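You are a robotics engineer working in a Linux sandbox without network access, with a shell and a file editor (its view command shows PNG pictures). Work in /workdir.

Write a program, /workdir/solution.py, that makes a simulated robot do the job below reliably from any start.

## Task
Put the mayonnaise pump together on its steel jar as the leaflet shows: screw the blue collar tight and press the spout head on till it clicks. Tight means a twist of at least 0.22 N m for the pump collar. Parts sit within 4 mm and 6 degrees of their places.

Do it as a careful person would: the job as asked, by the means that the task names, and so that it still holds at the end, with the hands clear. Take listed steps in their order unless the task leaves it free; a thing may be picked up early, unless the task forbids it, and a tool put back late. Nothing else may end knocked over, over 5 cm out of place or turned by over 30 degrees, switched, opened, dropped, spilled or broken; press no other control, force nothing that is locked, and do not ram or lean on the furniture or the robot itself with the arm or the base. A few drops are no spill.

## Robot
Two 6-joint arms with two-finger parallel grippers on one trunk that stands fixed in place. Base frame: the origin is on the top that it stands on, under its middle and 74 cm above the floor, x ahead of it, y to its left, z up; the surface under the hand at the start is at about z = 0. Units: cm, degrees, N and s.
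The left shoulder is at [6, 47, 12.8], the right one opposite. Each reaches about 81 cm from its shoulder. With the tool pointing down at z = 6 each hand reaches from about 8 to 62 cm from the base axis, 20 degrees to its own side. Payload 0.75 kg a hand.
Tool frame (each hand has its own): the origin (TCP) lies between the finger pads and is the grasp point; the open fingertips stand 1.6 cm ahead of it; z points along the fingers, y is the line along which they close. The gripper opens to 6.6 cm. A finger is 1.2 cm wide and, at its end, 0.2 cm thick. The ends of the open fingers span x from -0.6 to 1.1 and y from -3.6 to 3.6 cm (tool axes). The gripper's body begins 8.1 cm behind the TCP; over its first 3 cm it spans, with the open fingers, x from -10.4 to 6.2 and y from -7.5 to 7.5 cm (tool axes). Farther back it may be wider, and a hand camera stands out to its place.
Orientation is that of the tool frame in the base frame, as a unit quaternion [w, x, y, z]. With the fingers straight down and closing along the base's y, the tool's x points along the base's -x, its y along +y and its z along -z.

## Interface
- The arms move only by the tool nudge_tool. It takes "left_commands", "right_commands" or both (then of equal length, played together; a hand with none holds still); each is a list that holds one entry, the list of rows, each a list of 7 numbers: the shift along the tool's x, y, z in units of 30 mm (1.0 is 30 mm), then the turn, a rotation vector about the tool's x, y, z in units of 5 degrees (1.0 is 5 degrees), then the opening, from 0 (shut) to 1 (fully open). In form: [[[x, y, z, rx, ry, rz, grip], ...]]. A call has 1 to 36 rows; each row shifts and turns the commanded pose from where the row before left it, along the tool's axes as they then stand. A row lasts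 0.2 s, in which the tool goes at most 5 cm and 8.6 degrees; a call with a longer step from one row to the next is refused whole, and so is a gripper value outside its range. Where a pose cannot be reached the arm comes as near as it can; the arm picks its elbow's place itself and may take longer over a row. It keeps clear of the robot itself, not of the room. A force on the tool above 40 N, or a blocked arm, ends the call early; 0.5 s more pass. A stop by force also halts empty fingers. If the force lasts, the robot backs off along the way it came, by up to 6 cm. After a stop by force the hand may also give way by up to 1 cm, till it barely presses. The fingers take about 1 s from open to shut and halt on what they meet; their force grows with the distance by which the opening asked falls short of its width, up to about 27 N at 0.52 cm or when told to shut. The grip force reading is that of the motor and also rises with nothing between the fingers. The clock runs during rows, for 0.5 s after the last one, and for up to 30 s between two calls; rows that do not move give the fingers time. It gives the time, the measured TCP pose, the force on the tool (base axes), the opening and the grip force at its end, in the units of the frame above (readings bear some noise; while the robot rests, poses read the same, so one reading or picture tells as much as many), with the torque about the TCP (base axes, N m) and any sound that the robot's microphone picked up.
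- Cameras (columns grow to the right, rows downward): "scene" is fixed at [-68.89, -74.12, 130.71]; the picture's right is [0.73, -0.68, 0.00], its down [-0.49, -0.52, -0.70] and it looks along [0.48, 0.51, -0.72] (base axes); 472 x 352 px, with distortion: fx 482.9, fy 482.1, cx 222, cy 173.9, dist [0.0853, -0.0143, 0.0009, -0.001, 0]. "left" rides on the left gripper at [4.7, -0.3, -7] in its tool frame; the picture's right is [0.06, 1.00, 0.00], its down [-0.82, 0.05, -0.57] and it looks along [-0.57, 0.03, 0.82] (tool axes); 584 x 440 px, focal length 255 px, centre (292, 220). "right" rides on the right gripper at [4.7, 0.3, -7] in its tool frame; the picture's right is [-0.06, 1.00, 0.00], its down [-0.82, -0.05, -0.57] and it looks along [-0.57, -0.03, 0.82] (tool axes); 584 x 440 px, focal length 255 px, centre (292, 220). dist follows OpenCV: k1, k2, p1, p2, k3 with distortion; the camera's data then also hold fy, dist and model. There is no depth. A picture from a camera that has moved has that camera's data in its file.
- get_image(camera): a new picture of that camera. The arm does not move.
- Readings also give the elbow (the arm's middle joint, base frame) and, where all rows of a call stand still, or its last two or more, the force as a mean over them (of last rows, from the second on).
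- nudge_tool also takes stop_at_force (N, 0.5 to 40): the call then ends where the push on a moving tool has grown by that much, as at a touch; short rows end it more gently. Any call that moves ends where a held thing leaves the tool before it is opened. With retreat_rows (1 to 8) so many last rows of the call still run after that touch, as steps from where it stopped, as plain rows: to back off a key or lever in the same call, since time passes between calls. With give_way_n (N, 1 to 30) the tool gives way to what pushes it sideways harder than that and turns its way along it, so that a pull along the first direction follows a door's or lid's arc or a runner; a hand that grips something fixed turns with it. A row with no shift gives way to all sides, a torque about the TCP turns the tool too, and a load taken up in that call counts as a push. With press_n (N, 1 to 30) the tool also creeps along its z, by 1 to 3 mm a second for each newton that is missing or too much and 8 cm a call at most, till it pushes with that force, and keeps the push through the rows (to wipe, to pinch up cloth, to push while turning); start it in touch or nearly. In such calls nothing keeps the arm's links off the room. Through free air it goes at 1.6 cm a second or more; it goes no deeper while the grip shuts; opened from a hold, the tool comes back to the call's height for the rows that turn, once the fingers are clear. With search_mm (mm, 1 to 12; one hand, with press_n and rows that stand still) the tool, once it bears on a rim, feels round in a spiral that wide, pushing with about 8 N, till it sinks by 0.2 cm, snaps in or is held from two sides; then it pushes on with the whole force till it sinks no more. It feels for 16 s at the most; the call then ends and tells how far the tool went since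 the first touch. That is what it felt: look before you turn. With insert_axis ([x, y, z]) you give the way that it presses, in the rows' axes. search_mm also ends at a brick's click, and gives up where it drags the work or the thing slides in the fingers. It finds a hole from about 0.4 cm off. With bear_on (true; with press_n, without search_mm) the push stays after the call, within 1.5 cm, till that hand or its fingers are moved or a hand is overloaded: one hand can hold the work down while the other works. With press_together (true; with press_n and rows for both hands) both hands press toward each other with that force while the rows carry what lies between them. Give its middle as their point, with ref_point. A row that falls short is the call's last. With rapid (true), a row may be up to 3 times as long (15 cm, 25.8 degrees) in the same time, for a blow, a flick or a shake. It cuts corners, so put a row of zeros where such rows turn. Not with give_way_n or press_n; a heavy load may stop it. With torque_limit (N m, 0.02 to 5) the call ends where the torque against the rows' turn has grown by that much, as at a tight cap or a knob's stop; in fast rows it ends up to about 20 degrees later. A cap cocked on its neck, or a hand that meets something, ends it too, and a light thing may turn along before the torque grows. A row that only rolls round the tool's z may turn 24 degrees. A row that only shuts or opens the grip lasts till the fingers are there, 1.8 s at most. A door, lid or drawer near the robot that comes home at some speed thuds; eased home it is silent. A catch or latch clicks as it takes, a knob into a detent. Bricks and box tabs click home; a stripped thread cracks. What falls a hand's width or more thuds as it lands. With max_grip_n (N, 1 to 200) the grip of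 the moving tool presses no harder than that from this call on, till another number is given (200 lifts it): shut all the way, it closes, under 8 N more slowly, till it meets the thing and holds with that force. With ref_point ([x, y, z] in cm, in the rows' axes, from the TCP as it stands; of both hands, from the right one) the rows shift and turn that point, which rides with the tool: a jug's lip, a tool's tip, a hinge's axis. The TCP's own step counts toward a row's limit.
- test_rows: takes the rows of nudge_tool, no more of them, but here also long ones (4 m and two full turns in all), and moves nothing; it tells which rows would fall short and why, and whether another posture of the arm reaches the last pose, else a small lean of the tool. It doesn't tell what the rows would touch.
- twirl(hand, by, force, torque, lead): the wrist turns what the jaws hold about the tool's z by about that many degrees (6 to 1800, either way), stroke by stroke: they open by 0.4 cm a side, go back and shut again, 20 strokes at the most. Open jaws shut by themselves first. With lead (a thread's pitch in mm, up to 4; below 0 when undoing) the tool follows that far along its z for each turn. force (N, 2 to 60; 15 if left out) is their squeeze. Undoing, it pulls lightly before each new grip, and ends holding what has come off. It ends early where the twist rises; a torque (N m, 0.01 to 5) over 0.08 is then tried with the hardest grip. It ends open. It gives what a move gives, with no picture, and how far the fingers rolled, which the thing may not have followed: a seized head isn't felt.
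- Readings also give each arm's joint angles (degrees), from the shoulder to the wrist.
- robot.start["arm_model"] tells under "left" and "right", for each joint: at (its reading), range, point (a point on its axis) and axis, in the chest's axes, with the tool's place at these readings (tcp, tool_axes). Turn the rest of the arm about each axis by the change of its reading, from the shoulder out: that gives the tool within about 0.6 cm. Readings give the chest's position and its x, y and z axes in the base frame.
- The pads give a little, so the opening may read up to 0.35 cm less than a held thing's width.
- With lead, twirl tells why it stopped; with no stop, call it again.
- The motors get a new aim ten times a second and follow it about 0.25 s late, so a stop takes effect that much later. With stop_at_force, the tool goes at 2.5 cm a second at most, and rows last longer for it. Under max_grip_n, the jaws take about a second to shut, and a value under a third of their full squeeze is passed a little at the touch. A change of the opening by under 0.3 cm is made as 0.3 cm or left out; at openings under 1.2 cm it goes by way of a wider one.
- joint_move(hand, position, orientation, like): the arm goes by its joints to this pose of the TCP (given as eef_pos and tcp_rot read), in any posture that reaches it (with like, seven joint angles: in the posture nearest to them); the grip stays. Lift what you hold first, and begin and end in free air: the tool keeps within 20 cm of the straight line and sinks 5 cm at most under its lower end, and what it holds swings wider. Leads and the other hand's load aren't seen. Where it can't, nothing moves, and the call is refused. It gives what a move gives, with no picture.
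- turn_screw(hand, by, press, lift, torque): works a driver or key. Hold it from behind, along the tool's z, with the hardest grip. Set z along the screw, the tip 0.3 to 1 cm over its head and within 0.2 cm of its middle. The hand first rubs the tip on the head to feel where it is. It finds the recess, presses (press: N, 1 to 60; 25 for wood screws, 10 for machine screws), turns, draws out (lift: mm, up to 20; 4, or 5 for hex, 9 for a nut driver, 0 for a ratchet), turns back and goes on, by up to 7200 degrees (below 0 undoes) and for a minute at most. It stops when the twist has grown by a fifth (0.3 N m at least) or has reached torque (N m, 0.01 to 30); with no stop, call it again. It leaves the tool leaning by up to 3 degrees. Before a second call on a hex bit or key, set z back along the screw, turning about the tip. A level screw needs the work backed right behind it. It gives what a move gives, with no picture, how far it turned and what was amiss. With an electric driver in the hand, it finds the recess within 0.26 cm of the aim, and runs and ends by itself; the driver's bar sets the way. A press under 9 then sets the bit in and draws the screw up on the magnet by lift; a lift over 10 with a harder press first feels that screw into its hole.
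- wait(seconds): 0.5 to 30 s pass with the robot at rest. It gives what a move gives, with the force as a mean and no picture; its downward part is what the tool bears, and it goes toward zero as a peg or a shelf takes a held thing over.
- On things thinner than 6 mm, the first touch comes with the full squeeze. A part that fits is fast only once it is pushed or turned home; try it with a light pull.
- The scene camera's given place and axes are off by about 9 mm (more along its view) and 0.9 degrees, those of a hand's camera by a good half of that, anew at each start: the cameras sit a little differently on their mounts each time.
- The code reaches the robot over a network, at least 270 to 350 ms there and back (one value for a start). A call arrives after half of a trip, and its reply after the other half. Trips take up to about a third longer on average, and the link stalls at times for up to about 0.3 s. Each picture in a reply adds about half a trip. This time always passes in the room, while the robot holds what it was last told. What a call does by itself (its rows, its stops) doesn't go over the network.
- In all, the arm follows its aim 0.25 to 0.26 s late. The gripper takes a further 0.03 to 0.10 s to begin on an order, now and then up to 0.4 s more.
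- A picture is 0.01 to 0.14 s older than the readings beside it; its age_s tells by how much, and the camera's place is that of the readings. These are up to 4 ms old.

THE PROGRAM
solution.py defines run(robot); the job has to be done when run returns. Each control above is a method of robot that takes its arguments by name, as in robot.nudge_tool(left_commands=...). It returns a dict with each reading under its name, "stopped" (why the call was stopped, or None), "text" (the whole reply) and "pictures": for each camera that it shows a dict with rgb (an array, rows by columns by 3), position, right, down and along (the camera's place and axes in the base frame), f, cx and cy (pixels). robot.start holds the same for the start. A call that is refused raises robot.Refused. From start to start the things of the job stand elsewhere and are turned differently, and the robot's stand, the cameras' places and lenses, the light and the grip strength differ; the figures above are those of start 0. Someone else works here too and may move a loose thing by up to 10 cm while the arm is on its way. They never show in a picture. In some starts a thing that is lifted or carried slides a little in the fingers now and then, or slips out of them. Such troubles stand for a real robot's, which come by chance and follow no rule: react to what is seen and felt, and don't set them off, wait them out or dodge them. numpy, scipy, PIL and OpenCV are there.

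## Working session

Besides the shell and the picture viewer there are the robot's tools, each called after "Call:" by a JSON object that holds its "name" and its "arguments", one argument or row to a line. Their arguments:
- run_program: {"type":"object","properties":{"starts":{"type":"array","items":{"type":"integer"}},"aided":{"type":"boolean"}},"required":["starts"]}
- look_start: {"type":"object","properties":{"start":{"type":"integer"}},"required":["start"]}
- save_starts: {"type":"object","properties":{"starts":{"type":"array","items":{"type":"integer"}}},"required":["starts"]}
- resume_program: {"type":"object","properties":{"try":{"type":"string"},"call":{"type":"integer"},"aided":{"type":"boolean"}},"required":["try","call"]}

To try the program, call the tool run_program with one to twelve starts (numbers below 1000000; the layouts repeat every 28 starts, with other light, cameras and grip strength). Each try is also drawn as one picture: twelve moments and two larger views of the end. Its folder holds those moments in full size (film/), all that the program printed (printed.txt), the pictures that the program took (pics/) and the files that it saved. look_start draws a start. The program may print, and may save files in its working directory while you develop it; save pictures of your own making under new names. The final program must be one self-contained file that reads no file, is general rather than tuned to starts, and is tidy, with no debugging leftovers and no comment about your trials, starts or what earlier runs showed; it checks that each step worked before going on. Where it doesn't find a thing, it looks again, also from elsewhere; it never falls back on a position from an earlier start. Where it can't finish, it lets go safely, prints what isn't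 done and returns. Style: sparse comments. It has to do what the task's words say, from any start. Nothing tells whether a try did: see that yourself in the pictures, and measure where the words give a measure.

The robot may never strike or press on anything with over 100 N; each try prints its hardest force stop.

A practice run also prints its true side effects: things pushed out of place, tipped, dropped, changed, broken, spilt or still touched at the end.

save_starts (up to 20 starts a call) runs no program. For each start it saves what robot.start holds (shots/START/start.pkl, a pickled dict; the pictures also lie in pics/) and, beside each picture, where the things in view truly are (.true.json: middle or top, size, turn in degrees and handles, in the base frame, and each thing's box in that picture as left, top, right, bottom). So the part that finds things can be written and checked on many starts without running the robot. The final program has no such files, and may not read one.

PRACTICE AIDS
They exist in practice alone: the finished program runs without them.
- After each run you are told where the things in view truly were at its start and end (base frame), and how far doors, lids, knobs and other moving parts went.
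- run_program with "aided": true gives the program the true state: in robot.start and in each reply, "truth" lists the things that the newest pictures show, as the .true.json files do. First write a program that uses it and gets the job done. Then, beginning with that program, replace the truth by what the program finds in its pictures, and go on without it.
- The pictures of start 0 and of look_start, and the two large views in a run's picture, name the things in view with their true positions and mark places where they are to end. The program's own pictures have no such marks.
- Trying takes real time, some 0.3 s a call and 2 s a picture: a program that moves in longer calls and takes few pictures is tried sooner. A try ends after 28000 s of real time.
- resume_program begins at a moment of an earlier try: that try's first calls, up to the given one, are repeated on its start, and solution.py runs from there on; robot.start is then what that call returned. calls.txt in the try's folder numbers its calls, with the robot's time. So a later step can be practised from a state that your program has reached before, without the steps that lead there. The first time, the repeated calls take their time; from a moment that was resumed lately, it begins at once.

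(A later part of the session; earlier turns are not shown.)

```bash
cd /workdir; wc -l src/*.py; cat src/p7_job.py
```

```text
  152 src/p1_geom.py
   82 src/p2_arm.py
  141 src/p3_belief.py
  226 src/p4_shapes.py
  185 src/p5_sight.py
  237 src/p6_cell.py
  536 src/p7_job.py
 1559 total


# ---------------------------------------------------------------- the job

# grip: height on the part; width: the opening when it is held; tilt: the fingers' preferred lean;
# entry, release, rest: heights of the part's foot over the base's foot; opening: how far to let go;
# lean: how far the part may lean once it is in place.
Step = namedtuple("Step", "name base grip width tilt entry release rest opening lean")
STEPS = [Step("lid", "jar", 2.45, 3.88, 15, 10.3, 9.5, 9.5, 6.6, 2.5),
         Step("barrel", "lid", 11.1, 3.64, 20, 3.4, -6.3, -7.1, 6.6, 4),
         Step("ball", "barrel", 0.8, 1.44, 20, 11.8, 12.0, 2.0, 2.6, 0),
         Step("spring", "barrel", 4.0, 1.96, 20, 11.4, 8.9, 4.9, 3.2, 0),
         Step("plunger", "barrel", 5.2, 1.05, 20, 11.4, 9.9, 9.9, 3.2, 12),
         Step("collar", "lid", 1.15, 4.83, 0, 7.0, 3.25, 3.25, 6.6, 5),
         Step("head", "lid", 1.15, 2.9, 0, 8.8, 7.6, 7.6, 6.6, 6)]
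SOCKETS = {"barrel": (3, 3, 0.8), "spring": (-3, 3, 0.8), "plunger": (3, -3.5, 0.8), "ball": (-3, -3.5, 1.6)}
PAD = np.array([0.25, 0, 0.8])
TIGHT_HEIGHT, TIGHT_TORQUE = 2.4, 0.34


class Job(Cell):
    def __init__(self, robot):
        super().__init__(robot)
        self.done, self.label_contrast = [], 0
        self.label = self.bare_glint = None
        self.taken_at = self.taken_as = self.held_in_sight = None

    @property
    def root(self):
        """The part by which the growing pump is found."""
        return self.lid if "lid" in self.done else self.jar

    # ---- finding things

    def survey(self):
        for arm in self.arms:
            arm.move(pose([20, 24 * arm.sign, 30], facing(-50 * arm.sign, 0)))
        for arm, racks in ((self.left, (self.board, self.stand)), (self.right, (self.stand, self.board))):
            self.find_rack(arm, [rack for rack in racks if not rack.known])
            arm.park()
        self.find_root(np.array([16, 0, 0]))

    def find_rack(self, arm, racks):
        s = arm.sign
        for x, y, azimuth in ((14, 22.5, -60), (14, 22.5, -100), (22, 28, -60), (8, 28, -100), (22, 16, -60)):
            middle = np.array([x, y * s, 0])
            arm.face(middle, azimuth * s, -22, 36)
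            view = self.picture(arm)
            rack = next((rack for rack in racks if self.seek(view, rack, [pose(middle)], 12, 0.8)), None)
            if rack:
                break
        else:
            raise Trouble("a green rack was not found")
        for azimuth, tilt, distance in ((-110, -10, 32), (-10, 0, 30), (-60, 20, 30), (-60, -5, 26)):
            arm.face(rack.at, azimuth * s, tilt, distance)
            view = self.picture(arm)
        if rack is self.stand:
            self.read_stand(view)
        else:
            for name in ("lid", "collar", "head"):
                if not self.seek_loose(view, self.things[name], rack.at, 13):
                    self.things[name].value = rack.pose

    def read_stand(self, view):
        """Tells which way the stand is turned by the parts that stand in its sockets."""
        saved, best = self.belief.save(), (-1, None)
        for turn in (0, 180):
            self.belief.restore(saved)
            self.stand.turn(turn)
            for name, at in SOCKETS.items():
                self.things[name].reset(self.stand, pose(at), spread(0.3, 0, 0.06, 0.02))
            state = self.belief.save()
            best = max(best, (sum(view.fit(self.things[name])[1] for name in SOCKETS), state), key=lambda b: b[0])
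        self.belief.restore(best[1])

    def seek_loose(self, view, thing, middle, radius):
        def supported():
            height, gap = self.ground(thing.at)
            return abs(thing.at[2] - height) < 0.3 or gap < 1

        levels = (9.5,) if thing is self.root is self.lid else (0, 0.8)
        places = [pose([*middle[:2], z]) for z in levels]
        least = 0.6 if thing.name == "head" else 0.7
        return self.seek(view, thing, places, radius, least, supported if len(levels) > 1 else lambda: True)

    def find_root(self, around):
        """Finds the jar, with whatever is on it by now, and has each free hand look at it."""
        root, self.label, self.label_contrast = self.root, None, 0
        free = [arm for arm in self.nearest(around) if not arm.held]
        for arm in self.arms:
            arm.park()
        self.find(root, around, free, 10.3)
        for arm in free:
            for azimuth, tilt in ((-75, 0), (-45, 15)):
                arm.face(self.jar.point(8), azimuth * arm.sign, tilt, 26, 10)
                self.look_at_pump(arm)
            arm.park()

    def find(self, thing, around, arms, height=None):
        """Searches round a place from several sides, and takes a second look at what it finds."""
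        height = thing.height / 2 if height is None else height
        middle = np.r_[around[:2], height]
        thing.known = False
        for turn, tilt, distance in ((0, -8, 28), (40, -8, 30), (-40, -8, 30), (0, 10, 24)):
            for arm in arms:
                arm.face(middle, arm.outward(middle) + turn, tilt, distance)
                if self.seek_loose(self.picture(arm), thing, middle, 12):
                    spot = np.r_[thing.at[:2], height]
                    arm.face(spot, arm.outward(spot) + (25 if turn <= 0 else -25), 10, 24)
                    if self.match(self.picture(arm), thing, 0.65):
                        return
                    thing.known = False
                if len(arms) > 1:
                    arm.park()
        raise Trouble(f"the {thing.name} was not found")

    def look_at_pump(self, arm):
        """Fits what shows of the pump and of a part that is being brought to it."""
        view = self.picture(arm)
        found = self.track(view, self.root, spread(0, 3, 0.4, 0))
        if found:
            self.read_label(view)
            for name in ("barrel", "plunger", "collar"):
                if name in self.done and not (name == "barrel" and "collar" in self.done):
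                    self.match(view, self.things[name], 0.7)
        for holder in self.arms:
            if holder.held:
                self.look_at_held(view, holder)
        return found

    def look_at_held(self, view, arm):
        part = arm.held
        sigma = np.array([*np.radians([1, 7, 3 if part.symmetry else 1]), 0.3, 0.03, 0.3])
        found = self.follow(view, part, sigma, arm.pose @ pose(PAD), 0.52)
        if view.hand is arm.hand:
            self.held_in_sight = found is not False

    def find_label(self):
        for azimuth, arm in product((-45, -90, -135, -10), self.arms):
            if self.label is None:
                self.other(arm).park()
                arm.face(self.jar.point(6), azimuth * arm.sign, 20, 28, 10)
                self.look_at_pump(arm)
        if self.label is None:
            raise Trouble("the jar's label was not found")

    def read_label(self, view):
        """Notes the azimuth of a side wall that shows the label's two dark stripes."""
        x, z = np.meshgrid(np.linspace(-2.6, 2.6, 14), np.arange(2, 9.2, 0.15))
        for turn in (0, 90, 180, 270):
            wall = self.jar.pose @ pose(rot=rot_z(turn))
            points = apply(wall, np.stack([0 * x + 5.55, x, z], -1))
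            if unit(view.camera.at - points.mean((0, 1))) @ wall[:3, 0] < 0.2:
                continue
            if view.shows(points.reshape(-1, 3), self.jar).mean() > 0.8:
                red = np.log(np.median(view.colours(view.project(points))[..., 0], 1) + 5)
                dips = (red[:-10] + red[10:]) / 2 - red[5:-5]
                contrast = np.minimum(dips[:-22], dips[22:]).max()
                if contrast > max(self.label_contrast, 0.15):
                    self.label, self.label_contrast = yaw_of(wall), contrast

    # ---- taking a part

    def seat(self, arm, step, in_hand):
        """A function from the part's height over its base to the tool pose that holds it there."""
        base = self.things[step.base]
        if step.name == "head":
            turn = 90 * round((self.label + 90 - yaw_of(base.pose)) / 90)
        else:
            turn = wrap(arm.outward(base.at) - bearing(base.pose @ inverse(in_hand())))
            turn = 90 * round(turn / 90) if step.name == "lid" else turn

        def goal(z):
            aside = np.zeros(2)
            if step.name in ("collar", "head"):
                stem = apply(inverse(base.pose), self.things["plunger"].point(6))
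                aside = stem[:2] * np.clip((z - 4) / 2, 0, 1)
            return base.pose @ pose([*aside, z], rot_z(turn)) @ inverse(in_hand())
        return goal

    def choose_grasp(self, step):
        """The hand, and its pose in the part's frame, that best suit both taking and fitting the part."""
        part, options = self.things[step.name], []
        for rank, arm in enumerate(self.nearest(part.at)):
            for azimuth in range(0, 360, 10):
                if step.name == "head" and abs(wrap(azimuth - 90, 180)) > 30:
                    continue
                for tilt in range(0, 36, 5):
                    rot = facing(azimuth, tilt)
                    grasp = pose([0, 0, step.grip] - rot @ PAD, rot)
                    askew = abs(wrap(bearing(part.pose @ grasp) - arm.outward(part.at)))
                    options.append((3 * rank + abs(tilt - step.tilt) / 8 + (askew / 45) ** 2, arm, grasp))
        for _, arm, grasp in sorted(options, key=lambda option: option[0]):
            goal = self.seat(arm, step, lambda: inverse(grasp))
            taking = [shifted(part.pose @ grasp, z * EZ) for z in (0, 2, 4)]
            if min(arm.margin(tool) for tool in (*taking, goal(step.entry + 3), goal(step.release))) > 6:
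                arm.hand.open_to(6.6)
                room = arm.clearance(taking, ignore=(part, self.other(arm).hand, self.board, self.stand))
                arm.hand.open_to(arm.motors.opening)
                if room > 0.4:
                    return arm, grasp
        raise Trouble(f"the {step.name} is out of reach")

    def grip(self, step):
        part = self.things[step.name]
        if not part.known:
            self.find(part, part.at, self.nearest(part.at)[:1])
        arm, grasp = self.choose_grasp(step)
        self.make_way(arm, [shifted(part.pose @ grasp, z * EZ) for z in (4, 10)])
        arrived = arm.travel(shifted(part.pose @ grasp, 4 * EZ), 6.6)
        for height in (0.3, 0):
            if not self.follow(self.picture(arm), part, spread(1, 4 if part.symmetry else 0, 0.4, 0.05)):
                part.known = False
                self.back_off(arm, f"the {step.name} is not where it was")
            if arrived and height:
                arrived = not arm.move(shifted(part.pose @ grasp, height * EZ), speed=1)["stopped"]
            if not (arrived and arm.home_in(part.pose @ grasp, PAD)):
                self.back_off(arm, f"the hand did not get to the {step.name}")
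        arm.set_fingers(0)
        if abs(arm.motors.opening - step.width) > 0.3:
            self.back_off(arm, f"the {step.name} was not gripped well")
        part.attach(arm.tool)
        arm.held, self.taken_at, self.taken_as = part, arm.pose, part.value
        part.loosen(spread(1, 1 if part.symmetry else 0, 0.07, 0.05), pose(part.point(step.grip)))
        self.look_at_held(self.picture(arm), arm)
        return arm

    def lift(self, arm, step):
        part = arm.held
        arm.move(shifted(arm.pose, (8 if step.name == "barrel" else 4.5) * EZ), speed=0.8)
        self.check_held(arm, step)
        part.loosen(spread(1, 1 if part.symmetry else 0, 0.05, 0.05), pose(part.point(step.grip)))
        self.look_at_held(self.picture(arm), arm)
        self.check_hold(arm, step)

    def back_off(self, arm, why):
        arm.relax()
        arm.set_fingers(6.6)
        arm.move(shifted(arm.pose, 4 * EZ), speed=1)
        raise Setback(why)

    def check_held(self, arm, step):
        if arm.motors.opening < step.width - 0.6:
            part, arm.held = arm.held, None
            part.attach(None)
            part.known = False
            arm.set_fingers(6.6)
            raise Setback(f"the {step.name} slipped out of the fingers")

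    def check_hold(self, arm, step):
        """Puts a flat-footed part back for a new grip if it has slid far in the fingers."""
        slide = inverse(self.taken_as) @ arm.held.value
        far = lean_of(slide) > 12 or norm(apply(slide, [0, 0, step.grip]) - step.grip * EZ) > 0.75
        if step.name not in SOCKETS and (far or not self.held_in_sight):
            self.put_back(arm)
            raise Setback(f"the {step.name} slid in the fingers")

    def put_back(self, arm):
        part = arm.held
        arm.move(arm.within_reach(shifted(arm.pose, 4 * EZ)), speed=1)
        arm.travel(shifted(self.taken_at, 8 * EZ), room=6)
        for height in (5, 3.5, 2.5, 1.5, 0.9, 0.4, 0):
            goal = shifted(self.taken_at, height * EZ)
            arm.move(goal, speed=0.6, free=height > 4)
            if arm.pose[2, 3] > goal[2, 3] + 0.7:
                break
        arm.relax()
        arm.held = None
        part.reset(None, self.taken_at @ self.taken_as, spread(0.3, 5 if part.symmetry else 0, 0.4, 0.1))
        arm.set_fingers(6.6)
        arm.move(shifted(arm.pose, 4 * EZ), speed=1)

    # ---- fitting a part

    def height_of(self, step):
        return apply(inverse(self.things[step.base].pose), self.things[step.name].at)[2]

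    def line_up(self, arm, step, thorough):
        """Brings the held part to just over its place, as both cameras see it."""
        part, base, other = arm.held, self.things[step.base], self.other(arm)
        above = max(step.entry, 8.8 * (step.name == "collar"))
        for _ in range(4):
            goal = self.seat(arm, step, lambda: part.value)
            spot = base.point(max(above, 6 * (base is self.lid)) + 1)
            other.face(spot, other.outward(spot), 35, 28, 8)
            arm.travel(goal(above + 2.5))
            if self.look_together(arm, step):
                if thorough:
                    other.face(spot, other.outward(spot) + 40 * other.sign, 30, 28, 8)
                    self.look_at_pump(other)
                arm.move(goal(above + 0.8), speed=1)
                if self.look_together(arm, step):
                    arm.home_in(goal(above + 0.3), part.value[:3, 3], 0.06)
                    if above > step.entry:
                        arm.move(goal(step.entry + 0.4), speed=0.5)
                        arm.home_in(goal(step.entry + 0.4), part.value[:3, 3], 0.06)
                    return goal
            arm.move(shifted(arm.pose, 3 * EZ), speed=1)
            self.find_root(self.root.at)
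        raise Trouble("the jar does not stay in its place")

    def look_together(self, arm, step):
        """Both hands look at the held part over the pump. False if the pump is not there."""
        part = arm.held
        self.check_held(arm, step)
        part.loosen(spread(0.5, 0.5 if part.symmetry else 0, 0.03, 0.03), pose(part.point(step.grip)))
        seen = self.look_at_pump(arm), self.look_at_pump(self.other(arm))
        self.check_held(arm, step)
        self.check_hold(arm, step)
        return any(seen) or False not in seen

    def lower(self, arm, step, goal):
        """Lets the part down into its place. False if it is held up on the way."""
        heights = [z for z in step.entry - np.array([0.4, 0.9, 1.6, 2.8, 4.5, 7]) if z > step.release + 0.3]
        for z in heights + [step.release]:
            arm.move(goal(z), speed=0.5, free=False)
            self.check_held(arm, step)
            if self.height_of(step) > z + 0.6:
                return False
        if step.release == step.rest:
            for beyond in (0.3, 0.6):
                arm.move(goal(step.rest - beyond), speed=0.5, free=False)
                if self.height_of(step) < step.rest + 0.15:
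                    break
        return self.height_of(step) < step.release + 0.35

    def press(self, arm, step, goal):
        """Pushes the head down its stem till it clicks, keeping it level as the arm yields."""
        snaps, righting = self.snaps, np.zeros(3)
        for z in np.arange(min(step.entry - 0.4, self.height_of(step)), step.rest - 3, -0.4):
            arm.move(pose(goal(z)[:3, 3], exp_rot(righting) @ goal(z)[:3, :3]), speed=0.4, free=False)
            righting = (righting + 0.8 * log_rot(goal(z)[:3, :3] @ arm.pose[:3, :3].T)).clip(-0.07, 0.07)
            self.check_held(arm, step)
            if self.snaps > snaps or self.height_of(step) < step.rest + 0.1:
                return True
            if self.height_of(step) > step.entry - 0.2 and z < step.entry - 0.9 or arm.motors.force[2] > 32:
                break
        return False

    def let_go(self, arm, step):
        part, base = arm.held, self.things[step.base]
        arm.relax()
        arm.held = None
        turn = yaw_of(inverse(base.pose) @ part.pose)
        if step.name == "lid":
            turn = 90 * round(turn / 90)
        part.reset(base, pose([0, 0, step.rest], rot_z(turn)), spread(0.3, 1.5 if part.symmetry else 0, 0.05, 0.04))
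        if step.name == "plunger":
            part.loosen(spread(1.5, 0, 0, 0))
        self.root.loosen(spread(0, 0.7, 0.08, 0))
        arm.set_fingers(step.opening)
        if arm.motors.opening < step.opening - 0.35:
            arm.set_fingers(arm.motors.opening - 0.35)
        arm.move(shifted(arm.pose, 4 * EZ), speed=1)
        arm.set_fingers(6.6)

    def inspect(self, arm, step):
        """Checks that the part that was let go sits in its place."""
        part = self.things[step.name]
        if step.name in ("ball", "spring"):
            seen = seated = any(self.lies_in_barrel(step, turn) for turn in (0, 40, -40))
        else:
            seen = False
            for viewer in (arm, self.other(arm)):
                view = self.picture(viewer)
                self.track(view, self.root, spread(0, 3, 0.4, 0))
                seen = self.follow(view, part, spread(4, 3 if part.symmetry else 0, 0.2, 0.4)) or seen
            place = inverse(self.things[step.base].pose) @ part.pose
            askew = step.name == "head" and abs(wrap(yaw_of(place), 90)) > 2.5
            seated = abs(place[2, 3] - step.rest) < 0.35 and lean_of(place) < step.lean and not askew
        if not seen:
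            part.known = False
        if not (seen and seated):
            raise Setback(f"the {step.name} does not sit in its place")

    def look_down_barrel(self, turn):
        """A view from straight over the barrel, or None."""
        barrel = self.things["barrel"]
        for _ in range(3):
            top = barrel.point(barrel.height)
            for arm, more in product(self.nearest(top), (0, -40, 40, -80, 80)):
                goal = arm.viewpoint(top, arm.outward(top) + turn + more, -10, 13, 25)
                if arm.margin(goal) > 7 and arm.clearance([goal], ignore=[self.other(arm).hand]) > 2:
                    break
            else:
                return None
            self.make_way(arm, [goal])
            arm.travel(goal)
            view = self.picture(arm)
            if not self.track(view, self.lid, spread(0, 3, 0.4, 0)):
                self.find_root(self.lid.at)
            elif self.match(view, barrel) and norm(apply(inverse(barrel.pose), view.camera.at)[:2]) < 0.7:
                return view

    def lies_in_barrel(self, step, turn):
        """From above, the ball shows lighter than its seat, and the spring makes the bore glint."""
        view = self.look_down_barrel(turn)
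        if not view:
            return False
        middle, seat, coil = (view.rings(self.things["barrel"], z, np.linspace(inner, outer, 5))
                              for z, inner, outer in ((3.2, 0.1, 0.5), (2.9, 0.95, 1.15), (9.8, 0.8, 1.1)))
        glint = abs(np.diff(coil)).mean()
        if step.name == "spring":
            return glint > 1.6 * self.bare_glint
        self.bare_glint = glint
        return np.median(middle) > 1.1 * np.median(seat)

    def bring(self, arm, step):
        self.lift(arm, step)
        for attempt in range(4):
            goal = self.line_up(arm, step, attempt > 0 or step.name == "lid")
            if (self.press if step.name == "head" else self.lower)(arm, step, goal):
                return
            arm.move(goal(step.entry + 2.5), speed=0.8, free=False)
            arm.held.loosen(spread(3, 2 if arm.held.symmetry else 0, 0.1, 0.2), arm.pose @ pose(PAD))
        raise Trouble(f"the {step.name} does not go into its place")

    def fit(self, step):
        part = self.things[step.name]
        if step.name == "head":
            self.find_label()
        on_stem = step.name == "head" and part.parent is self.lid
        arm = self.grip(step)
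        if on_stem and self.height_of(step) > 5:
            self.press(arm, step, self.seat(arm, step, lambda: part.value))
        else:
            self.bring(arm, step)
        self.let_go(arm, step)
        self.inspect(arm, step)
        self.done.append(step.name)
        if step.name == "lid":
            self.lid.attach(None)
            self.jar.attach(self.lid)

    # ---- the collar

    def screw(self, step):
        collar = self.things["collar"]
        arm, other = self.nearest(collar.at)
        if norm(other.tool.at - collar.at) < 14:
            other.park()
        other.face(self.lid.point(4), other.outward(collar.at), 42, 32, 5)
        arm.travel(pose(collar.point(step.grip + PAD[2] + 4), facing(arm.outward(collar.at), 0)), 6.6)
        for stroke in range(8):
            self.grip_collar(arm, step, 1 + (stroke == 0))
            tight = self.turn_collar(arm)
            arm.relax()
            arm.set_fingers(6.4)
            collar.loosen(spread(0, 0, 0.02, 0.25))
            self.lid.loosen(spread(0, 2, 0.1, 0))
            self.look_at_pump(other)
            if tight:
                break
        arm.move(shifted(arm.pose, 7 * EZ), speed=1)
        self.look_at_pump(arm)
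        if not tight or self.height_of(step) > TIGHT_HEIGHT + 0.3:
            raise Trouble("the collar is not screwed down tight")
        self.done.append("thread")

    def grip_collar(self, arm, step, looks):
        collar = self.things["collar"]

        def grasp():
            return pose(collar.point(step.grip + PAD[2]), facing(arm.outward(collar.at) + 160, 0))
        arm.roll(-160 - arm.motors.q[5])
        for _ in range(looks):
            if self.look_at_pump(arm) is False and not self.look_at_pump(self.other(arm)):
                arm.move(shifted(arm.pose, 7 * EZ), speed=1)
                self.find_root(self.lid.at)
                raise Setback("the jar is not where it was")
            arm.move(grasp(), speed=1)
        arm.home_in(grasp())
        arm.set_fingers(0)
        if abs(arm.motors.opening - step.width) > 0.35:
            self.back_off(arm, "the collar was not gripped well")

    def turn_collar(self, arm):
        """One stroke. True once the collar stands up to the tightening torque."""
        motors, idle = arm.motors, [0.13, 0.13]
        while motors.q[5] < 150:
            if not arm.roll(min(80, 160 - motors.q[5]), 0.35, 6, torque_limit=0.2)["stopped"]:
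                idle.append(motors.torque[2])
                continue
            arm.move(shifted(arm.pose, -0.5 * EZ), free=False)
            firm = 0
            for _ in range(15):
                if motors.q[5] > 168:
                    break
                motors.send([motors.aim @ pose(rot=rot_z(1.5 if firm == 0 else 0))] * 2, 0)
                firm = firm + 1 if motors.torque[2] > np.median(idle) + TIGHT_TORQUE else 0
                if firm == 2:
                    return True
            if motors.torque[2] > np.median(idle) + TIGHT_TORQUE / 2:
                break
        return False

    # ---- the whole

    def persist(self, action, step):
        for attempt in range(5):
            try:
                return action(step)
            except Setback as setback:
                print(f"{setback}; trying again")
        raise Trouble(f"every attempt with the {step.name} failed")

    def assemble(self):
        self.survey()
        for step in STEPS:
            self.persist(self.fit, step)
            if step.name == "collar":
                self.persist(self.screw, step)

    def clear_off(self):
        """Sets down whatever is held and takes the hands away."""
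        for arm in sorted(self.arms, key=lambda arm: -arm.tool.at[2]):
            if arm.held:
                self.put_back(arm)
            elif arm.motors.opening < 6:
                arm.set_fingers(6.6)
            arm.park()

    def left_to_do(self):
        todo = [f"fit the {step.name}" for step in STEPS if step.name not in self.done]
        return todo + ["screw the collar tight"] * ("thread" not in self.done)


def run(robot):
    job = Job(robot)
    for stage in (job.assemble, job.clear_off):
        try:
            stage()
        except (Trouble, robot.Refused) as trouble:
            print(f"stopped: {trouble}")
    todo = job.left_to_do()
    print("not done: " + ", ".join(todo) if todo else "the pump is assembled")
```

```bash
cd /workdir; cat src/p6_cell.py
```

```text
# ---------------------------------------------------------------- arms

class Arm:
    """Moves one hand in terms of where it truly is."""

    def __init__(self, cell, side):
        self.cell, self.side = cell, side
        self.sign = 1 if side == "left" else -1
        self.motors = Motors(cell.robot, side, cell.note)
        self.chain = self.motors.chain
        self.tool = Tool(cell.belief, self.chain, self.motors.q)
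        self.hand = Hand(cell.belief, side, self.tool)
        self.held = None

    @property
    def pose(self):
        return self.tool.pose

    def note(self, reply):
        self.motors.read(reply)
        self.tool.moved(self.motors.q)
        self.hand.open_to(self.motors.opening)

    def outward(self, point):
        return heading(point - self.chain.shoulder)

    def margin(self, tool):
        return self.chain.margin(self.tool.motor_angles(tool))

    def within_reach(self, tool):
        inward = unit((self.chain.shoulder - tool[:3, 3]) * [1, 1, 0])
        while self.chain.solve(tool)[2] < 22 and (self.chain.shoulder - tool[:3, 3]) @ inward > 20:
            tool = shifted(tool, 0.5 * inward)
        return tool

    def way(self, start, goal, shares):
        """Tool poses on the straight line, turning as the joints would."""
        first, last = self.chain.solve(start), self.chain.solve(goal)
        return [pose(start[:3, 3] + s * (goal - start)[:3, 3], self.chain.forward(first + s * (last - first))[:3, :3])
                for s in shares]

    def move(self, *goals, speed=3.0, opening=None, **options):
        """Goes straight from goal to goal at so many cm a row, easing in and out."""
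        start, path = self.pose, []
        for goal in goals:
            turn = np.degrees(norm(log_rot(start[:3, :3].T @ goal[:3, :3])))
            turn = max(turn, abs(self.chain.solve(goal) - self.chain.solve(start)).max())
            rows = int(np.ceil(1.5 * max(norm((goal - start)[:3, 3]) / speed, turn / 6, 0.1)))
            shares = np.arange(1, rows + 1) / rows
            path += self.way(start, goal, shares ** 2 * (3 - 2 * shares))
            start = goal
        grip = None if opening is None else opening / self.motors.FULL
        return self.motors.follow([self.tool.motor_angles(tool) for tool in path], grip, **options)

    def home_in(self, goal, point=(0, 0, 0), level=0.07, height=0.2, tries=10):
        """Brings a point of the tool frame to where the goal pose has it."""
        for _ in range(tries):
            miss = apply(goal, point) - apply(self.pose, point)
            if norm(miss[:2]) < level and abs(miss[2]) < height:
                return True
            coarse = norm(miss[:2]) > 0.4 or abs(miss[2]) > height
            if (self.move(goal, speed=1) if coarse else self.motors.trim(point, 0.7 * miss))["stopped"]:
                break
        return norm(apply(goal, point) - apply(self.pose, point)) < 0.4

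    def set_fingers(self, opening):
        self.motors.send([self.motors.aim] * 3, opening / self.motors.FULL)

    def outline(self):
        """Points on the hand and on what it holds, in the tool frame."""
        parts = [self.hand.skin()]
        if self.held:
            parts.append(apply(self.held.value, self.held.skin()))
        return np.concatenate(parts)

    def clearance(self, tools, points=None, ignore=()):
        """The least gap to the table and the things; the robot keeps 2 cm more from itself."""
        points = self.outline() if points is None else points
        points = np.concatenate([apply(tool, points) for tool in tools])
        own = self.cell.trunk + [self.cell.other(self).hand]
        return min(points[:, 2].min(), *(thing.distance(points).min() - 2 * (thing in own)
                                         for thing in self.cell.solid_things()
                                         if not thing.rides_on(self.tool) and thing not in ignore))

    def travel(self, goal, opening=None, room=2.0):
        """Goes to a pose: up as far as the things in the way ask, across, and down. False if it does not get there."""
        start, points = self.pose, self.outline()
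        room = min(room, self.clearance([start], points) - 0.2, self.clearance([goal], points) - 0.2)
        routes = []
        for height in max(start[2, 3], goal[2, 3]) + np.arange(0, 24, 3):
            corners = [self.within_reach(shifted(end, (height - end[2, 3]) * EZ)) if height > end[2, 3] + 0.5 else end
                       for end in (start, goal)]
            legs = zip([start, *corners], [*corners, goal], (4, 16, 4))
            gap = self.clearance([tool for a, b, n in legs for tool in self.way(a, b, np.linspace(0, 1, n))], points)
            routes.append((gap, [corner for corner, end in zip(corners, (start, goal)) if corner is not end]))
            if gap >= room or height > 33:
                break
        corners = max(routes, key=lambda route: route[0])[1]
        if self.move(*corners, goal, opening=opening)["stopped"]:
            return False
        if norm((goal - self.pose)[:3, 3]) > 1:
            self.move(goal, speed=1.5)
        return norm((goal - self.pose)[:3, 3]) < 1

    def park(self):
        self.travel(pose([19, 27 * self.sign, 26], facing(-55 * self.sign, 0)), None if self.held else 6.6)

    def relax(self):
        self.move(self.pose, free=False)

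    def roll(self, by, down=0.0, step=8, **options):
        """Turns the tool about its own axis, aiming somewhat lower than it stands."""
        q, rows = self.motors.q, int(np.ceil(abs(by) / step))
        sink = self.tool.motor_angles(shifted(self.pose, -down * EZ)) - q
        path = [q + np.r_[sink[:5] * min(1, k / 2), by * k / rows] for k in range(1, rows + 1)]
        return self.motors.follow(path, free=False, **options)

    def viewpoint(self, target, azimuth, tilt, distance, raised):
        """The tool pose that shows a point so many degrees above the picture's middle."""
        rot = facing(azimuth, tilt)
        sight = rot @ rot_y(raised - 35)[:, 2]
        return pose(target - distance * sight - rot @ self.hand.camera.value[:3, 3], rot)

    def face(self, target, azimuth, tilt, distance, raised=14):
        """Goes to the nearest such viewpoint that is within reach and clear of everything."""
        changes = sorted(product(range(-60, 61, 10), range(-20, 31, 10), (0, -3, 3, -6, 6, 10)),
                         key=lambda c: (c[0] / 20) ** 2 + (c[1] / 10) ** 2 + (c[2] / 4) ** 2)
        points = self.outline()
        for turn, lean, back in changes:
            goal = self.viewpoint(target, azimuth + turn, tilt + lean, distance + back, raised)
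            if self.margin(goal) > 7 and self.clearance([goal], points) > 2.5:
                if norm((goal - self.pose)[:3, 3]) > 2 or self.motors.opening < 6:
                    self.travel(goal, None if self.held else 6.6)
                return


class Cell:
    """The robot, the things and what is believed about them."""

    AGREE, RANGE = 0.6, 45

    def __init__(self, robot):
        self.robot, self.belief = robot, Belief()
        self.arms = self.left, self.right = Arm(self, "left"), Arm(self, "right")
        self.things, self.trunk = catalogue(self.belief), trunk(self.belief)
        self.board, self.stand, self.jar, self.lid = (self.things[n] for n in ("board", "stand", "jar", "lid"))
        self.reply, self.snaps = robot.start, 0

    def note(self, reply):
        self.reply = reply
        self.snaps += any(sound in str(reply.get("heard")) for sound in ("snap", "click"))
        for arm in self.arms:
            arm.note(reply)

    def other(self, arm):
        return self.right if arm is self.left else self.left

    def nearest(self, point):
        return sorted(self.arms, key=lambda arm: norm(point - arm.chain.shoulder))

    def make_way(self, arm, tools):
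        """Parks the other hand if it is near one of these poses."""
        if arm.clearance(tools, ignore=[*self.things.values(), *self.trunk]) < 3:
            self.other(arm).park()

    def solid_things(self):
        return [thing for thing in self.things.values() if thing.known] + self.trunk + [arm.hand for arm in self.arms]

    def picture(self, arm):
        """A new view, in which the fingers and the two green racks pin down where the camera is."""
        view = View(self.robot.get_image(camera=arm.side)["pictures"][arm.side], arm.hand, self.solid_things)
        if not arm.held and arm.motors.opening > 2:
            self.match(view, arm.hand)
        view.mask_fingers()
        for rack in sorted((self.board, self.stand), key=lambda rack: norm(rack.at - arm.tool.at)):
            if rack.known and norm(rack.at - view.camera.at) < self.RANGE:
                self.match(view, rack, 0.7, reaches=(6, 4, 3, 2, 2))
        return view

    def match(self, view, thing, least=AGREE, **options):
        """Fits a thing where it is expected. None: too little of it shows; False: it is not there."""
        saved = self.belief.save()
        share, count = view.fit(thing, **options)
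        if share >= least and count >= 12:
            return True
        self.belief.restore(saved)
        return False if len(view.samples(thing).seen) >= 20 else None

    def track(self, view, thing, sigma, about=None, least=AGREE, **options):
        """Like match, for a thing that may have shifted by about sigma."""
        saved = self.belief.save()
        share, count = view.fit(thing, **options)
        calm = self.belief.save()
        if share < 0.88:
            self.belief.restore(saved)
            thing.loosen(sigma, about)
            if self.match(view, thing, max(self.AGREE, share + 0.15), reaches=(6, 4, 3, 2, 2), **options):
                return True
        found = share >= least and count >= 12
        self.belief.restore(calm if found else saved)
        return found or (False if len(view.samples(thing).seen) >= 20 else None)

    def follow(self, view, part, *args):
        """Tracks a part. The head's round cap fits at any turn, so from above its spout is tracked apart."""
        found = self.track(view, part, *args)
        if found and part.name == "head" and unit(view.camera.at - part.at)[2] > 0.75:
            self.track(view, part, spread(0, 8, 0, 0), which=slice(-1, None))
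        return found

    def ground(self, point):
        """The height of the surface under a point, and how far the point is from a step in it."""
        gaps = [rack.solids[0].level_distance(apply(inverse(rack.pose), point))
                for rack in (self.board, self.stand) if rack.known]
        gap = min(gaps, default=99)
        return 0.8 * (gap < 0), abs(gap)

    def seek(self, view, thing, places, radius, least=0.7, allowed=lambda: True):
        """Looks for a thing anywhere within a radius of some poses, turned in any way about the vertical."""
        saved, before = self.belief.save(), (thing.parent, thing.known)
        turns = np.arange(0, thing.symmetry, 4 if thing.symmetry < 360 else 6) if thing.symmetry else [0]
        thing.reset(None, places[0], spread(0.05, 5 if thing.symmetry else 0, 2, 0.03))
        blank, best = self.belief.save(), (0, None)
        for place in places:
            self.belief.restore(blank)
            for placed in view.candidates(thing, place, radius, turns):
                self.belief.restore(blank)
                thing.value = placed
                share, count = view.fit(thing, (7, 5, 4, 3, 2, 2), sweep=False)
                whole = len(view.samples(thing, thing.pose).seen)
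                if share >= least and count >= 0.4 * whole and share * count / whole > best[0] and allowed():
                    best = share * count / whole, self.belief.save()
        self.belief.restore(best[1] or saved)
        if not best[1]:
            thing.parent, thing.known = before
        return bool(best[1])
```

```bash
cd /workdir; cat src/p1_geom.py src/p2_arm.py src/p3_belief.py
```

```text
"""Assembles the mayonnaise pump: lid, barrel, ball, spring, plunger, collar, spout head.

Lengths are in cm, joint angles in degrees. A pose is a 4 x 4 matrix.
"""
from collections import namedtuple
from itertools import product

import cv2
import numpy as np

EX, EY, EZ = np.eye(3)


class Trouble(Exception):
    """The job cannot be finished."""


class Setback(Exception):
    """An attempt at a step failed and can be made again."""


# ---------------------------------------------------------------- geometry

def norm(v):
    return np.linalg.norm(v, axis=-1)


def unit(v):
    return v / (norm(v)[..., None] + 1e-12)


def wrap(angle, period=360.0):
    return (angle + period / 2) % period - period / 2


def exp_rot(v):
    return cv2.Rodrigues(np.asarray(v, float))[0]


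def log_rot(rot):
    v = np.array([rot[2, 1] - rot[1, 2], rot[0, 2] - rot[2, 0], rot[1, 0] - rot[0, 1]]) / 2
    cos = (np.trace(rot) - 1) / 2
    if cos < -0.99:
        return cv2.Rodrigues(np.ascontiguousarray(rot))[0].ravel()
    return unit(v) * np.arctan2(norm(v), cos)


def rot_z(deg):
    c, s = np.cos(np.radians(deg)), np.sin(np.radians(deg))
    return np.array([[c, -s, 0], [s, c, 0], [0, 0, 1]])


def rot_y(deg):
    c, s = np.cos(np.radians(deg)), np.sin(np.radians(deg))
    return np.array([[c, 0, s], [0, 1, 0], [-s, 0, c]])


def quat_rot(q):
    q = unit(np.array(q, float))
    return exp_rot(unit(q[1:]) * 2 * np.arctan2(norm(q[1:]), q[0]))


def pose(at=(0, 0, 0), rot=np.eye(3)):
    m = np.eye(4)
    m[:3, :3], m[:3, 3] = rot, at
    return m


def inverse(m):
    return pose(-m[:3, :3].T @ m[:3, 3], m[:3, :3].T)


def apply(m, points):
    return np.asarray(points, float) @ m[:3, :3].T + m[:3, 3]


def shifted(m, by):
    return pose(m[:3, 3] + by, m[:3, :3])


def heading(v):
    return np.degrees(np.arctan2(v[1], v[0]))


def yaw_of(m):
    return heading(m[:3, 0])


def lean_of(m):
    return np.degrees(np.arccos(np.clip(m[2, 2], -1, 1)))


def swing(a, b):
    """The shortest rotation that takes direction a to direction b."""
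    axis = np.cross(a, b)
    return exp_rot(unit(axis) * np.arctan2(norm(axis), a @ b))


def bearing(tool):
    """The azimuth toward which a tool's camera looks."""
    return wrap(heading(tool[:3, 1]) - 90)


def facing(azimuth, tilt):
    """Tool axes: the camera looks toward azimuth, the fingers lean that way by tilt."""
    return rot_z(azimuth) @ rot_y(180 - tilt)


class Chain:
    """One arm's kinematics: base turn, shoulder, elbow, forearm roll, wrist, tool roll."""

    BEND = 11.31
    LOW = np.array([-170, -100, 16, -170, 14, -171.0])
    HIGH = np.array([170, 67, 170, 170, 123, 171.0])

    def __init__(self, model, chest):
        points = np.array(model["point"], float)
        self.shoulder = points[1] + chest
        self.upper = norm(points[3] - points[1])
        self.fore = norm(points[5] - points[3])
        self.hand = norm(model["tcp"] - points[5])

    def links(self, q):
        """The tool's pose, and each joint's axis and a point on it."""
        base = rot_z(q[0])
        elbow = self.shoulder + self.upper * (base @ rot_y(q[1] + self.BEND))[:, 2]
        fore = base @ rot_y(q[1] + q[2])
        wrist = elbow + self.fore * fore[:, 2]
        rolled = fore @ rot_z(q[3])
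        rot = rolled @ rot_y(q[4]) @ rot_z(q[5])
        axes = np.array([EZ, base[:, 1], base[:, 1], fore[:, 2], rolled[:, 1], rot[:, 2]])
        points = np.array([self.shoulder, self.shoulder, elbow, wrist, wrist, wrist])
        return pose(wrist + self.hand * rot[:, 2], rot), axes, points

    def forward(self, q):
        return self.links(q)[0]

    def solve(self, tool):
        """Joint angles for a tool pose; out of reach the elbow comes out straight."""
        w = tool[:3, 3] - self.hand * tool[:3, 2] - self.shoulder
        d = min(norm(w), self.upper + self.fore - 1e-3)
        up = np.degrees(np.arccos(w[2] / norm(w)))
        near, far = (np.degrees(np.arccos(np.clip((a * a + d * d - b * b) / (2 * a * d), -1, 1)))
                     for a, b in ((self.upper, self.fore), (self.fore, self.upper)))
        shoulder = up - near - self.BEND
        m = (rot_z(heading(w)) @ rot_y(up + far)).T @ tool[:3, :3]
        wrist = np.degrees([np.arctan2(m[1, 2], m[0, 2]), np.arccos(np.clip(m[2, 2], -1, 1)),
                            np.arctan2(m[2, 1], -m[2, 0])])
        return np.array([heading(w), shoulder, up + far - shoulder, *wrist])

    def margin(self, q):
        return min((q - self.LOW).min(), (self.HIGH - q).min())


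# ---------------------------------------------------------------- motors

class Motors:
    """Drives one arm in terms of its motor angles and makes up for the joints' friction."""

    FULL = 6.6
    DROOP = np.array([1.6, 2.2, 3.6, 2.6, 2.6, 2.6])

    def __init__(self, robot, side, on_reply):
        self.robot, self.side, self.on_reply = robot, side, on_reply
        self.chain = Chain(robot.start["arm_model"][side], np.array(robot.start["chest position"]))
        self.read(robot.start)
        self.grip = min(1.0, self.opening / self.FULL)
        self.rebase()

    def read(self, reply):
        key = self.side + "_"
        self.q = self.chain.solve(pose(reply[key + "eef_pos"], quat_rot(reply[key + "tcp_rot"])))
        self.opening = reply[key + "opening"]
        self.squeeze = reply[key + "gripper_force"]
        self.force = np.array(reply.get(key + "mean force", reply[key + "ft_force"]))
        self.torque = np.array(reply[key + "torque"])

    def rebase(self):
        self.aim = self.chain.forward(self.q)
        self.bias = np.zeros(6)

    def band(self, q):
        """How far each joint's aim has to lead it before it moves."""
        out = norm((self.chain.links(q)[2][3] - self.chain.shoulder)[:2])
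        return np.array([0.27, np.clip(0.014 * out - 0.02, 0.25, 0.7), 0.47, 0.08, 0.08, 0.2])

    def send(self, aims, grip, **options):
        """Plays commanded tool poses, one a row, or more rows where a step is too long for one."""
        rows, self.grip = [], grip
        for aim in aims:
            step = inverse(self.aim) @ aim
            turn, shift = log_rot(step[:3, :3]), step[:3, 3]
            count = 1 + int(max(norm(shift) / 4.8, np.degrees(norm(turn)) / 8.4))
            for k in range(count):
                along = exp_rot(-turn * k / count) @ shift / count
                rows.append([float(v) for v in (*along / 3, *np.degrees(turn) / count / 5, grip)])
            self.aim = aim
        for k in range(0, len(rows), 36):
            reply = self.robot.nudge_tool(**{self.side + "_commands": [rows[k:k + 36]]}, **options)
            self.on_reply(reply)
            if reply["stopped"]:
                self.rebase()
                break
        return reply

    def follow(self, path, grip=None, free=True, **options):
        """Leads the joints along a list of motor angles, one entry a row."""
        grip = self.grip if grip is None else grip
        path = np.array(path)
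        band, last, way, leads = self.band(path[-1]), self.q.copy(), np.zeros(6), []
        for q in path:
            moving = abs(q - last) > 0.025
            way = np.where(moving, np.sign(q - last), way)
            last = np.where(moving, q, last)
            leads.append(q + self.bias + way * band)
        before, lead = self.q, leads[-1]
        leads += [lead, lead - way * band * np.array([0.7, 0.7, 0.7, 0, 0, 0.7])]
        reply = self.send([self.chain.forward(q) for q in leads], grip, **options)
        if free and not reply["stopped"]:
            lag = lead - self.q
            went = (way * (self.q - before) > 0.04) | (len(path) > 3) & (way != 0)
            bound = np.clip(self.bias, lag - band + 0.1 * (way > 0), lag + band - 0.1 * (way < 0))
            bias = np.where(went, lag - way * band, bound)
            if (abs(bias) < self.DROOP + 1).all():
                self.bias = self.bias + (0.6 if len(path) < 4 else 1) * (bias.clip(-self.DROOP, self.DROOP) - self.bias)
        return reply

    def trim(self, point, by):
        """Shifts a point of the tool frame sideways by the wrist, whose friction is least."""
        tool, axes, points = self.chain.links(self.q)
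        moves = np.radians(np.cross(axes, apply(tool, point) - points))[3:5, :2]
        turn = np.linalg.solve(moves @ moves.T + 0.003 * np.eye(2), moves @ by[:2])
        aim = self.chain.forward(self.chain.solve(self.aim) + np.r_[0, 0, 0, turn, 0])
        return self.send([aim] * 2, self.grip)


# ---------------------------------------------------------------- belief

def spread(lean, turn, level, height):
    """Standard deviations of a pose, from degrees and cm."""
    return np.array([*np.radians([lean, lean, turn]), level, level, height])


def adjoint(m):
    rot = m[:3, :3]
    return np.block([[rot, np.zeros((3, 3))], [np.cross(m[:3, 3], rot.T).T, rot]])


class Belief:
    """One Gaussian over the small errors of all frames, arms and things alike."""

    def __init__(self):
        self.cov, self.frames = np.zeros((0, 0)), []

    def claim(self, frame, sigma):
        old, new = len(self.cov), len(sigma)
        self.cov = np.pad(self.cov, (0, new))
        self.cov[old:, old:] = np.diag(sigma ** 2)
        self.frames.append(frame)
        return slice(old, old + new)

    def save(self):
        return [frame.value for frame in self.frames], self.cov.copy()

    def restore(self, saved, error=None):
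        self.cov = saved[1].copy()
        error = np.zeros(len(self.cov)) if error is None else error
        for frame, value in zip(self.frames, saved[0]):
            frame.correct(value, error[frame.part])


class Frame:
    """A pose that rides on its parent; its error is a twist in its own axes."""

    def __init__(self, belief, parent=None, local=np.eye(4), sigma=np.zeros(6)):
        self.belief, self.parent, self.value = belief, parent, local
        self.part = belief.claim(self, sigma)

    @property
    def pose(self):
        return self.parent.pose @ self.value if self.parent else self.value

    @property
    def at(self):
        return self.pose[:3, 3]

    def correct(self, value, error):
        self.value = value @ pose(error[3:], exp_rot(error[:3])) if error.any() else value

    def jacobian(self):
        jac = self.parent.jacobian() if self.parent else np.zeros((6, len(self.belief.cov)))
        jac[:, self.part] += adjoint(self.pose)
        return jac

    def against(self, other):
        """How this frame moves relative to another, for each error."""
        return adjoint(inverse(self.pose)) @ (self.jacobian() - (other.jacobian() if other else 0))

    def doubt(self, other):
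        jac = self.against(other)
        return jac @ self.belief.cov @ jac.T

    def rides_on(self, other):
        return self.parent is other or isinstance(self.parent, Frame) and self.parent.rides_on(other)

    def attach(self, parent):
        change = np.eye(len(self.belief.cov))
        change[self.part] = self.against(parent)
        self.belief.cov = change @ self.belief.cov @ change.T
        self.value = inverse(parent.pose) @ self.pose if parent else self.pose
        self.parent = parent

    def reset(self, parent, local, sigma):
        self.parent, self.value = parent, local
        self.belief.cov[self.part], self.belief.cov[:, self.part] = 0, 0
        self.loosen(sigma)

    def turn(self, deg):
        """Renames the frame's axes by a turn about its z."""
        change = np.eye(len(self.belief.cov))
        change[self.part, self.part] = adjoint(pose(rot=rot_z(-deg)))
        self.belief.cov = change @ self.belief.cov @ change.T
        self.value = self.value @ pose(rot=rot_z(deg))

    def loosen(self, sigma, about=None):
        move = np.eye(6) if about is None else adjoint(inverse(self.pose) @ about)
        self.belief.cov[self.part, self.part] += move @ np.diag(sigma ** 2) @ move.T


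class Tool:
    """Where the tool truly is: the motors' angles plus offset, sag and play of each joint."""

    OFFSET = np.array([0.8, 0.8, 1.0, 3.0, 3.0, 3.0])
    SAG = np.array([0.0, 0.6, 0.6, 0.8, 1.2, 0.0])
    PLAY = np.array([0.06, 0.07, 0.08, 0.2, 0.2, 0.2])

    def __init__(self, belief, chain, q):
        self.belief, self.chain, self.q = belief, chain, q
        self.part = belief.claim(self, np.r_[self.OFFSET, self.SAG, self.PLAY])
        self.correct(np.zeros(18), 0)

    def gains(self, q):
        tool, axes, points = self.chain.links(q)
        load = np.cross(apply(tool, [0, 0, -10]) - points, -EZ)
        return np.c_[np.eye(6), np.diag((axes * load).sum(1) / 40), np.eye(6)]

    def correct(self, value, error):
        if value is not getattr(self, "value", None) or np.any(error):
            self.value = value + error
            self.refresh()

    def refresh(self):
        gains = self.gains(self.q)
        self.pose, axes, points = self.chain.links(self.q + gains @ self.value)
        self.screws = np.radians(np.c_[axes, np.cross(points, axes)].T) @ gains
        self.at = self.pose[:3, 3]

    def jacobian(self):
        jac = np.zeros((6, len(self.belief.cov)))
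        jac[:, self.part] = self.screws
        return jac

    def moved(self, q):
        keep = np.exp(-(abs(q - self.q) + 0.3 * abs(q - self.q).max()) / 8)
        play = np.arange(self.part.stop - 6, self.part.stop)
        cov = self.belief.cov
        cov[play] *= keep[:, None]
        cov[:, play] *= keep
        cov[play, play] += (1 - keep ** 2) * self.PLAY ** 2
        self.q, self.value = q, self.value * np.r_[np.ones(12), keep]
        self.refresh()

    def motor_angles(self, tool):
        true = self.chain.solve(tool)
        return true - self.gains(true) @ self.value
```

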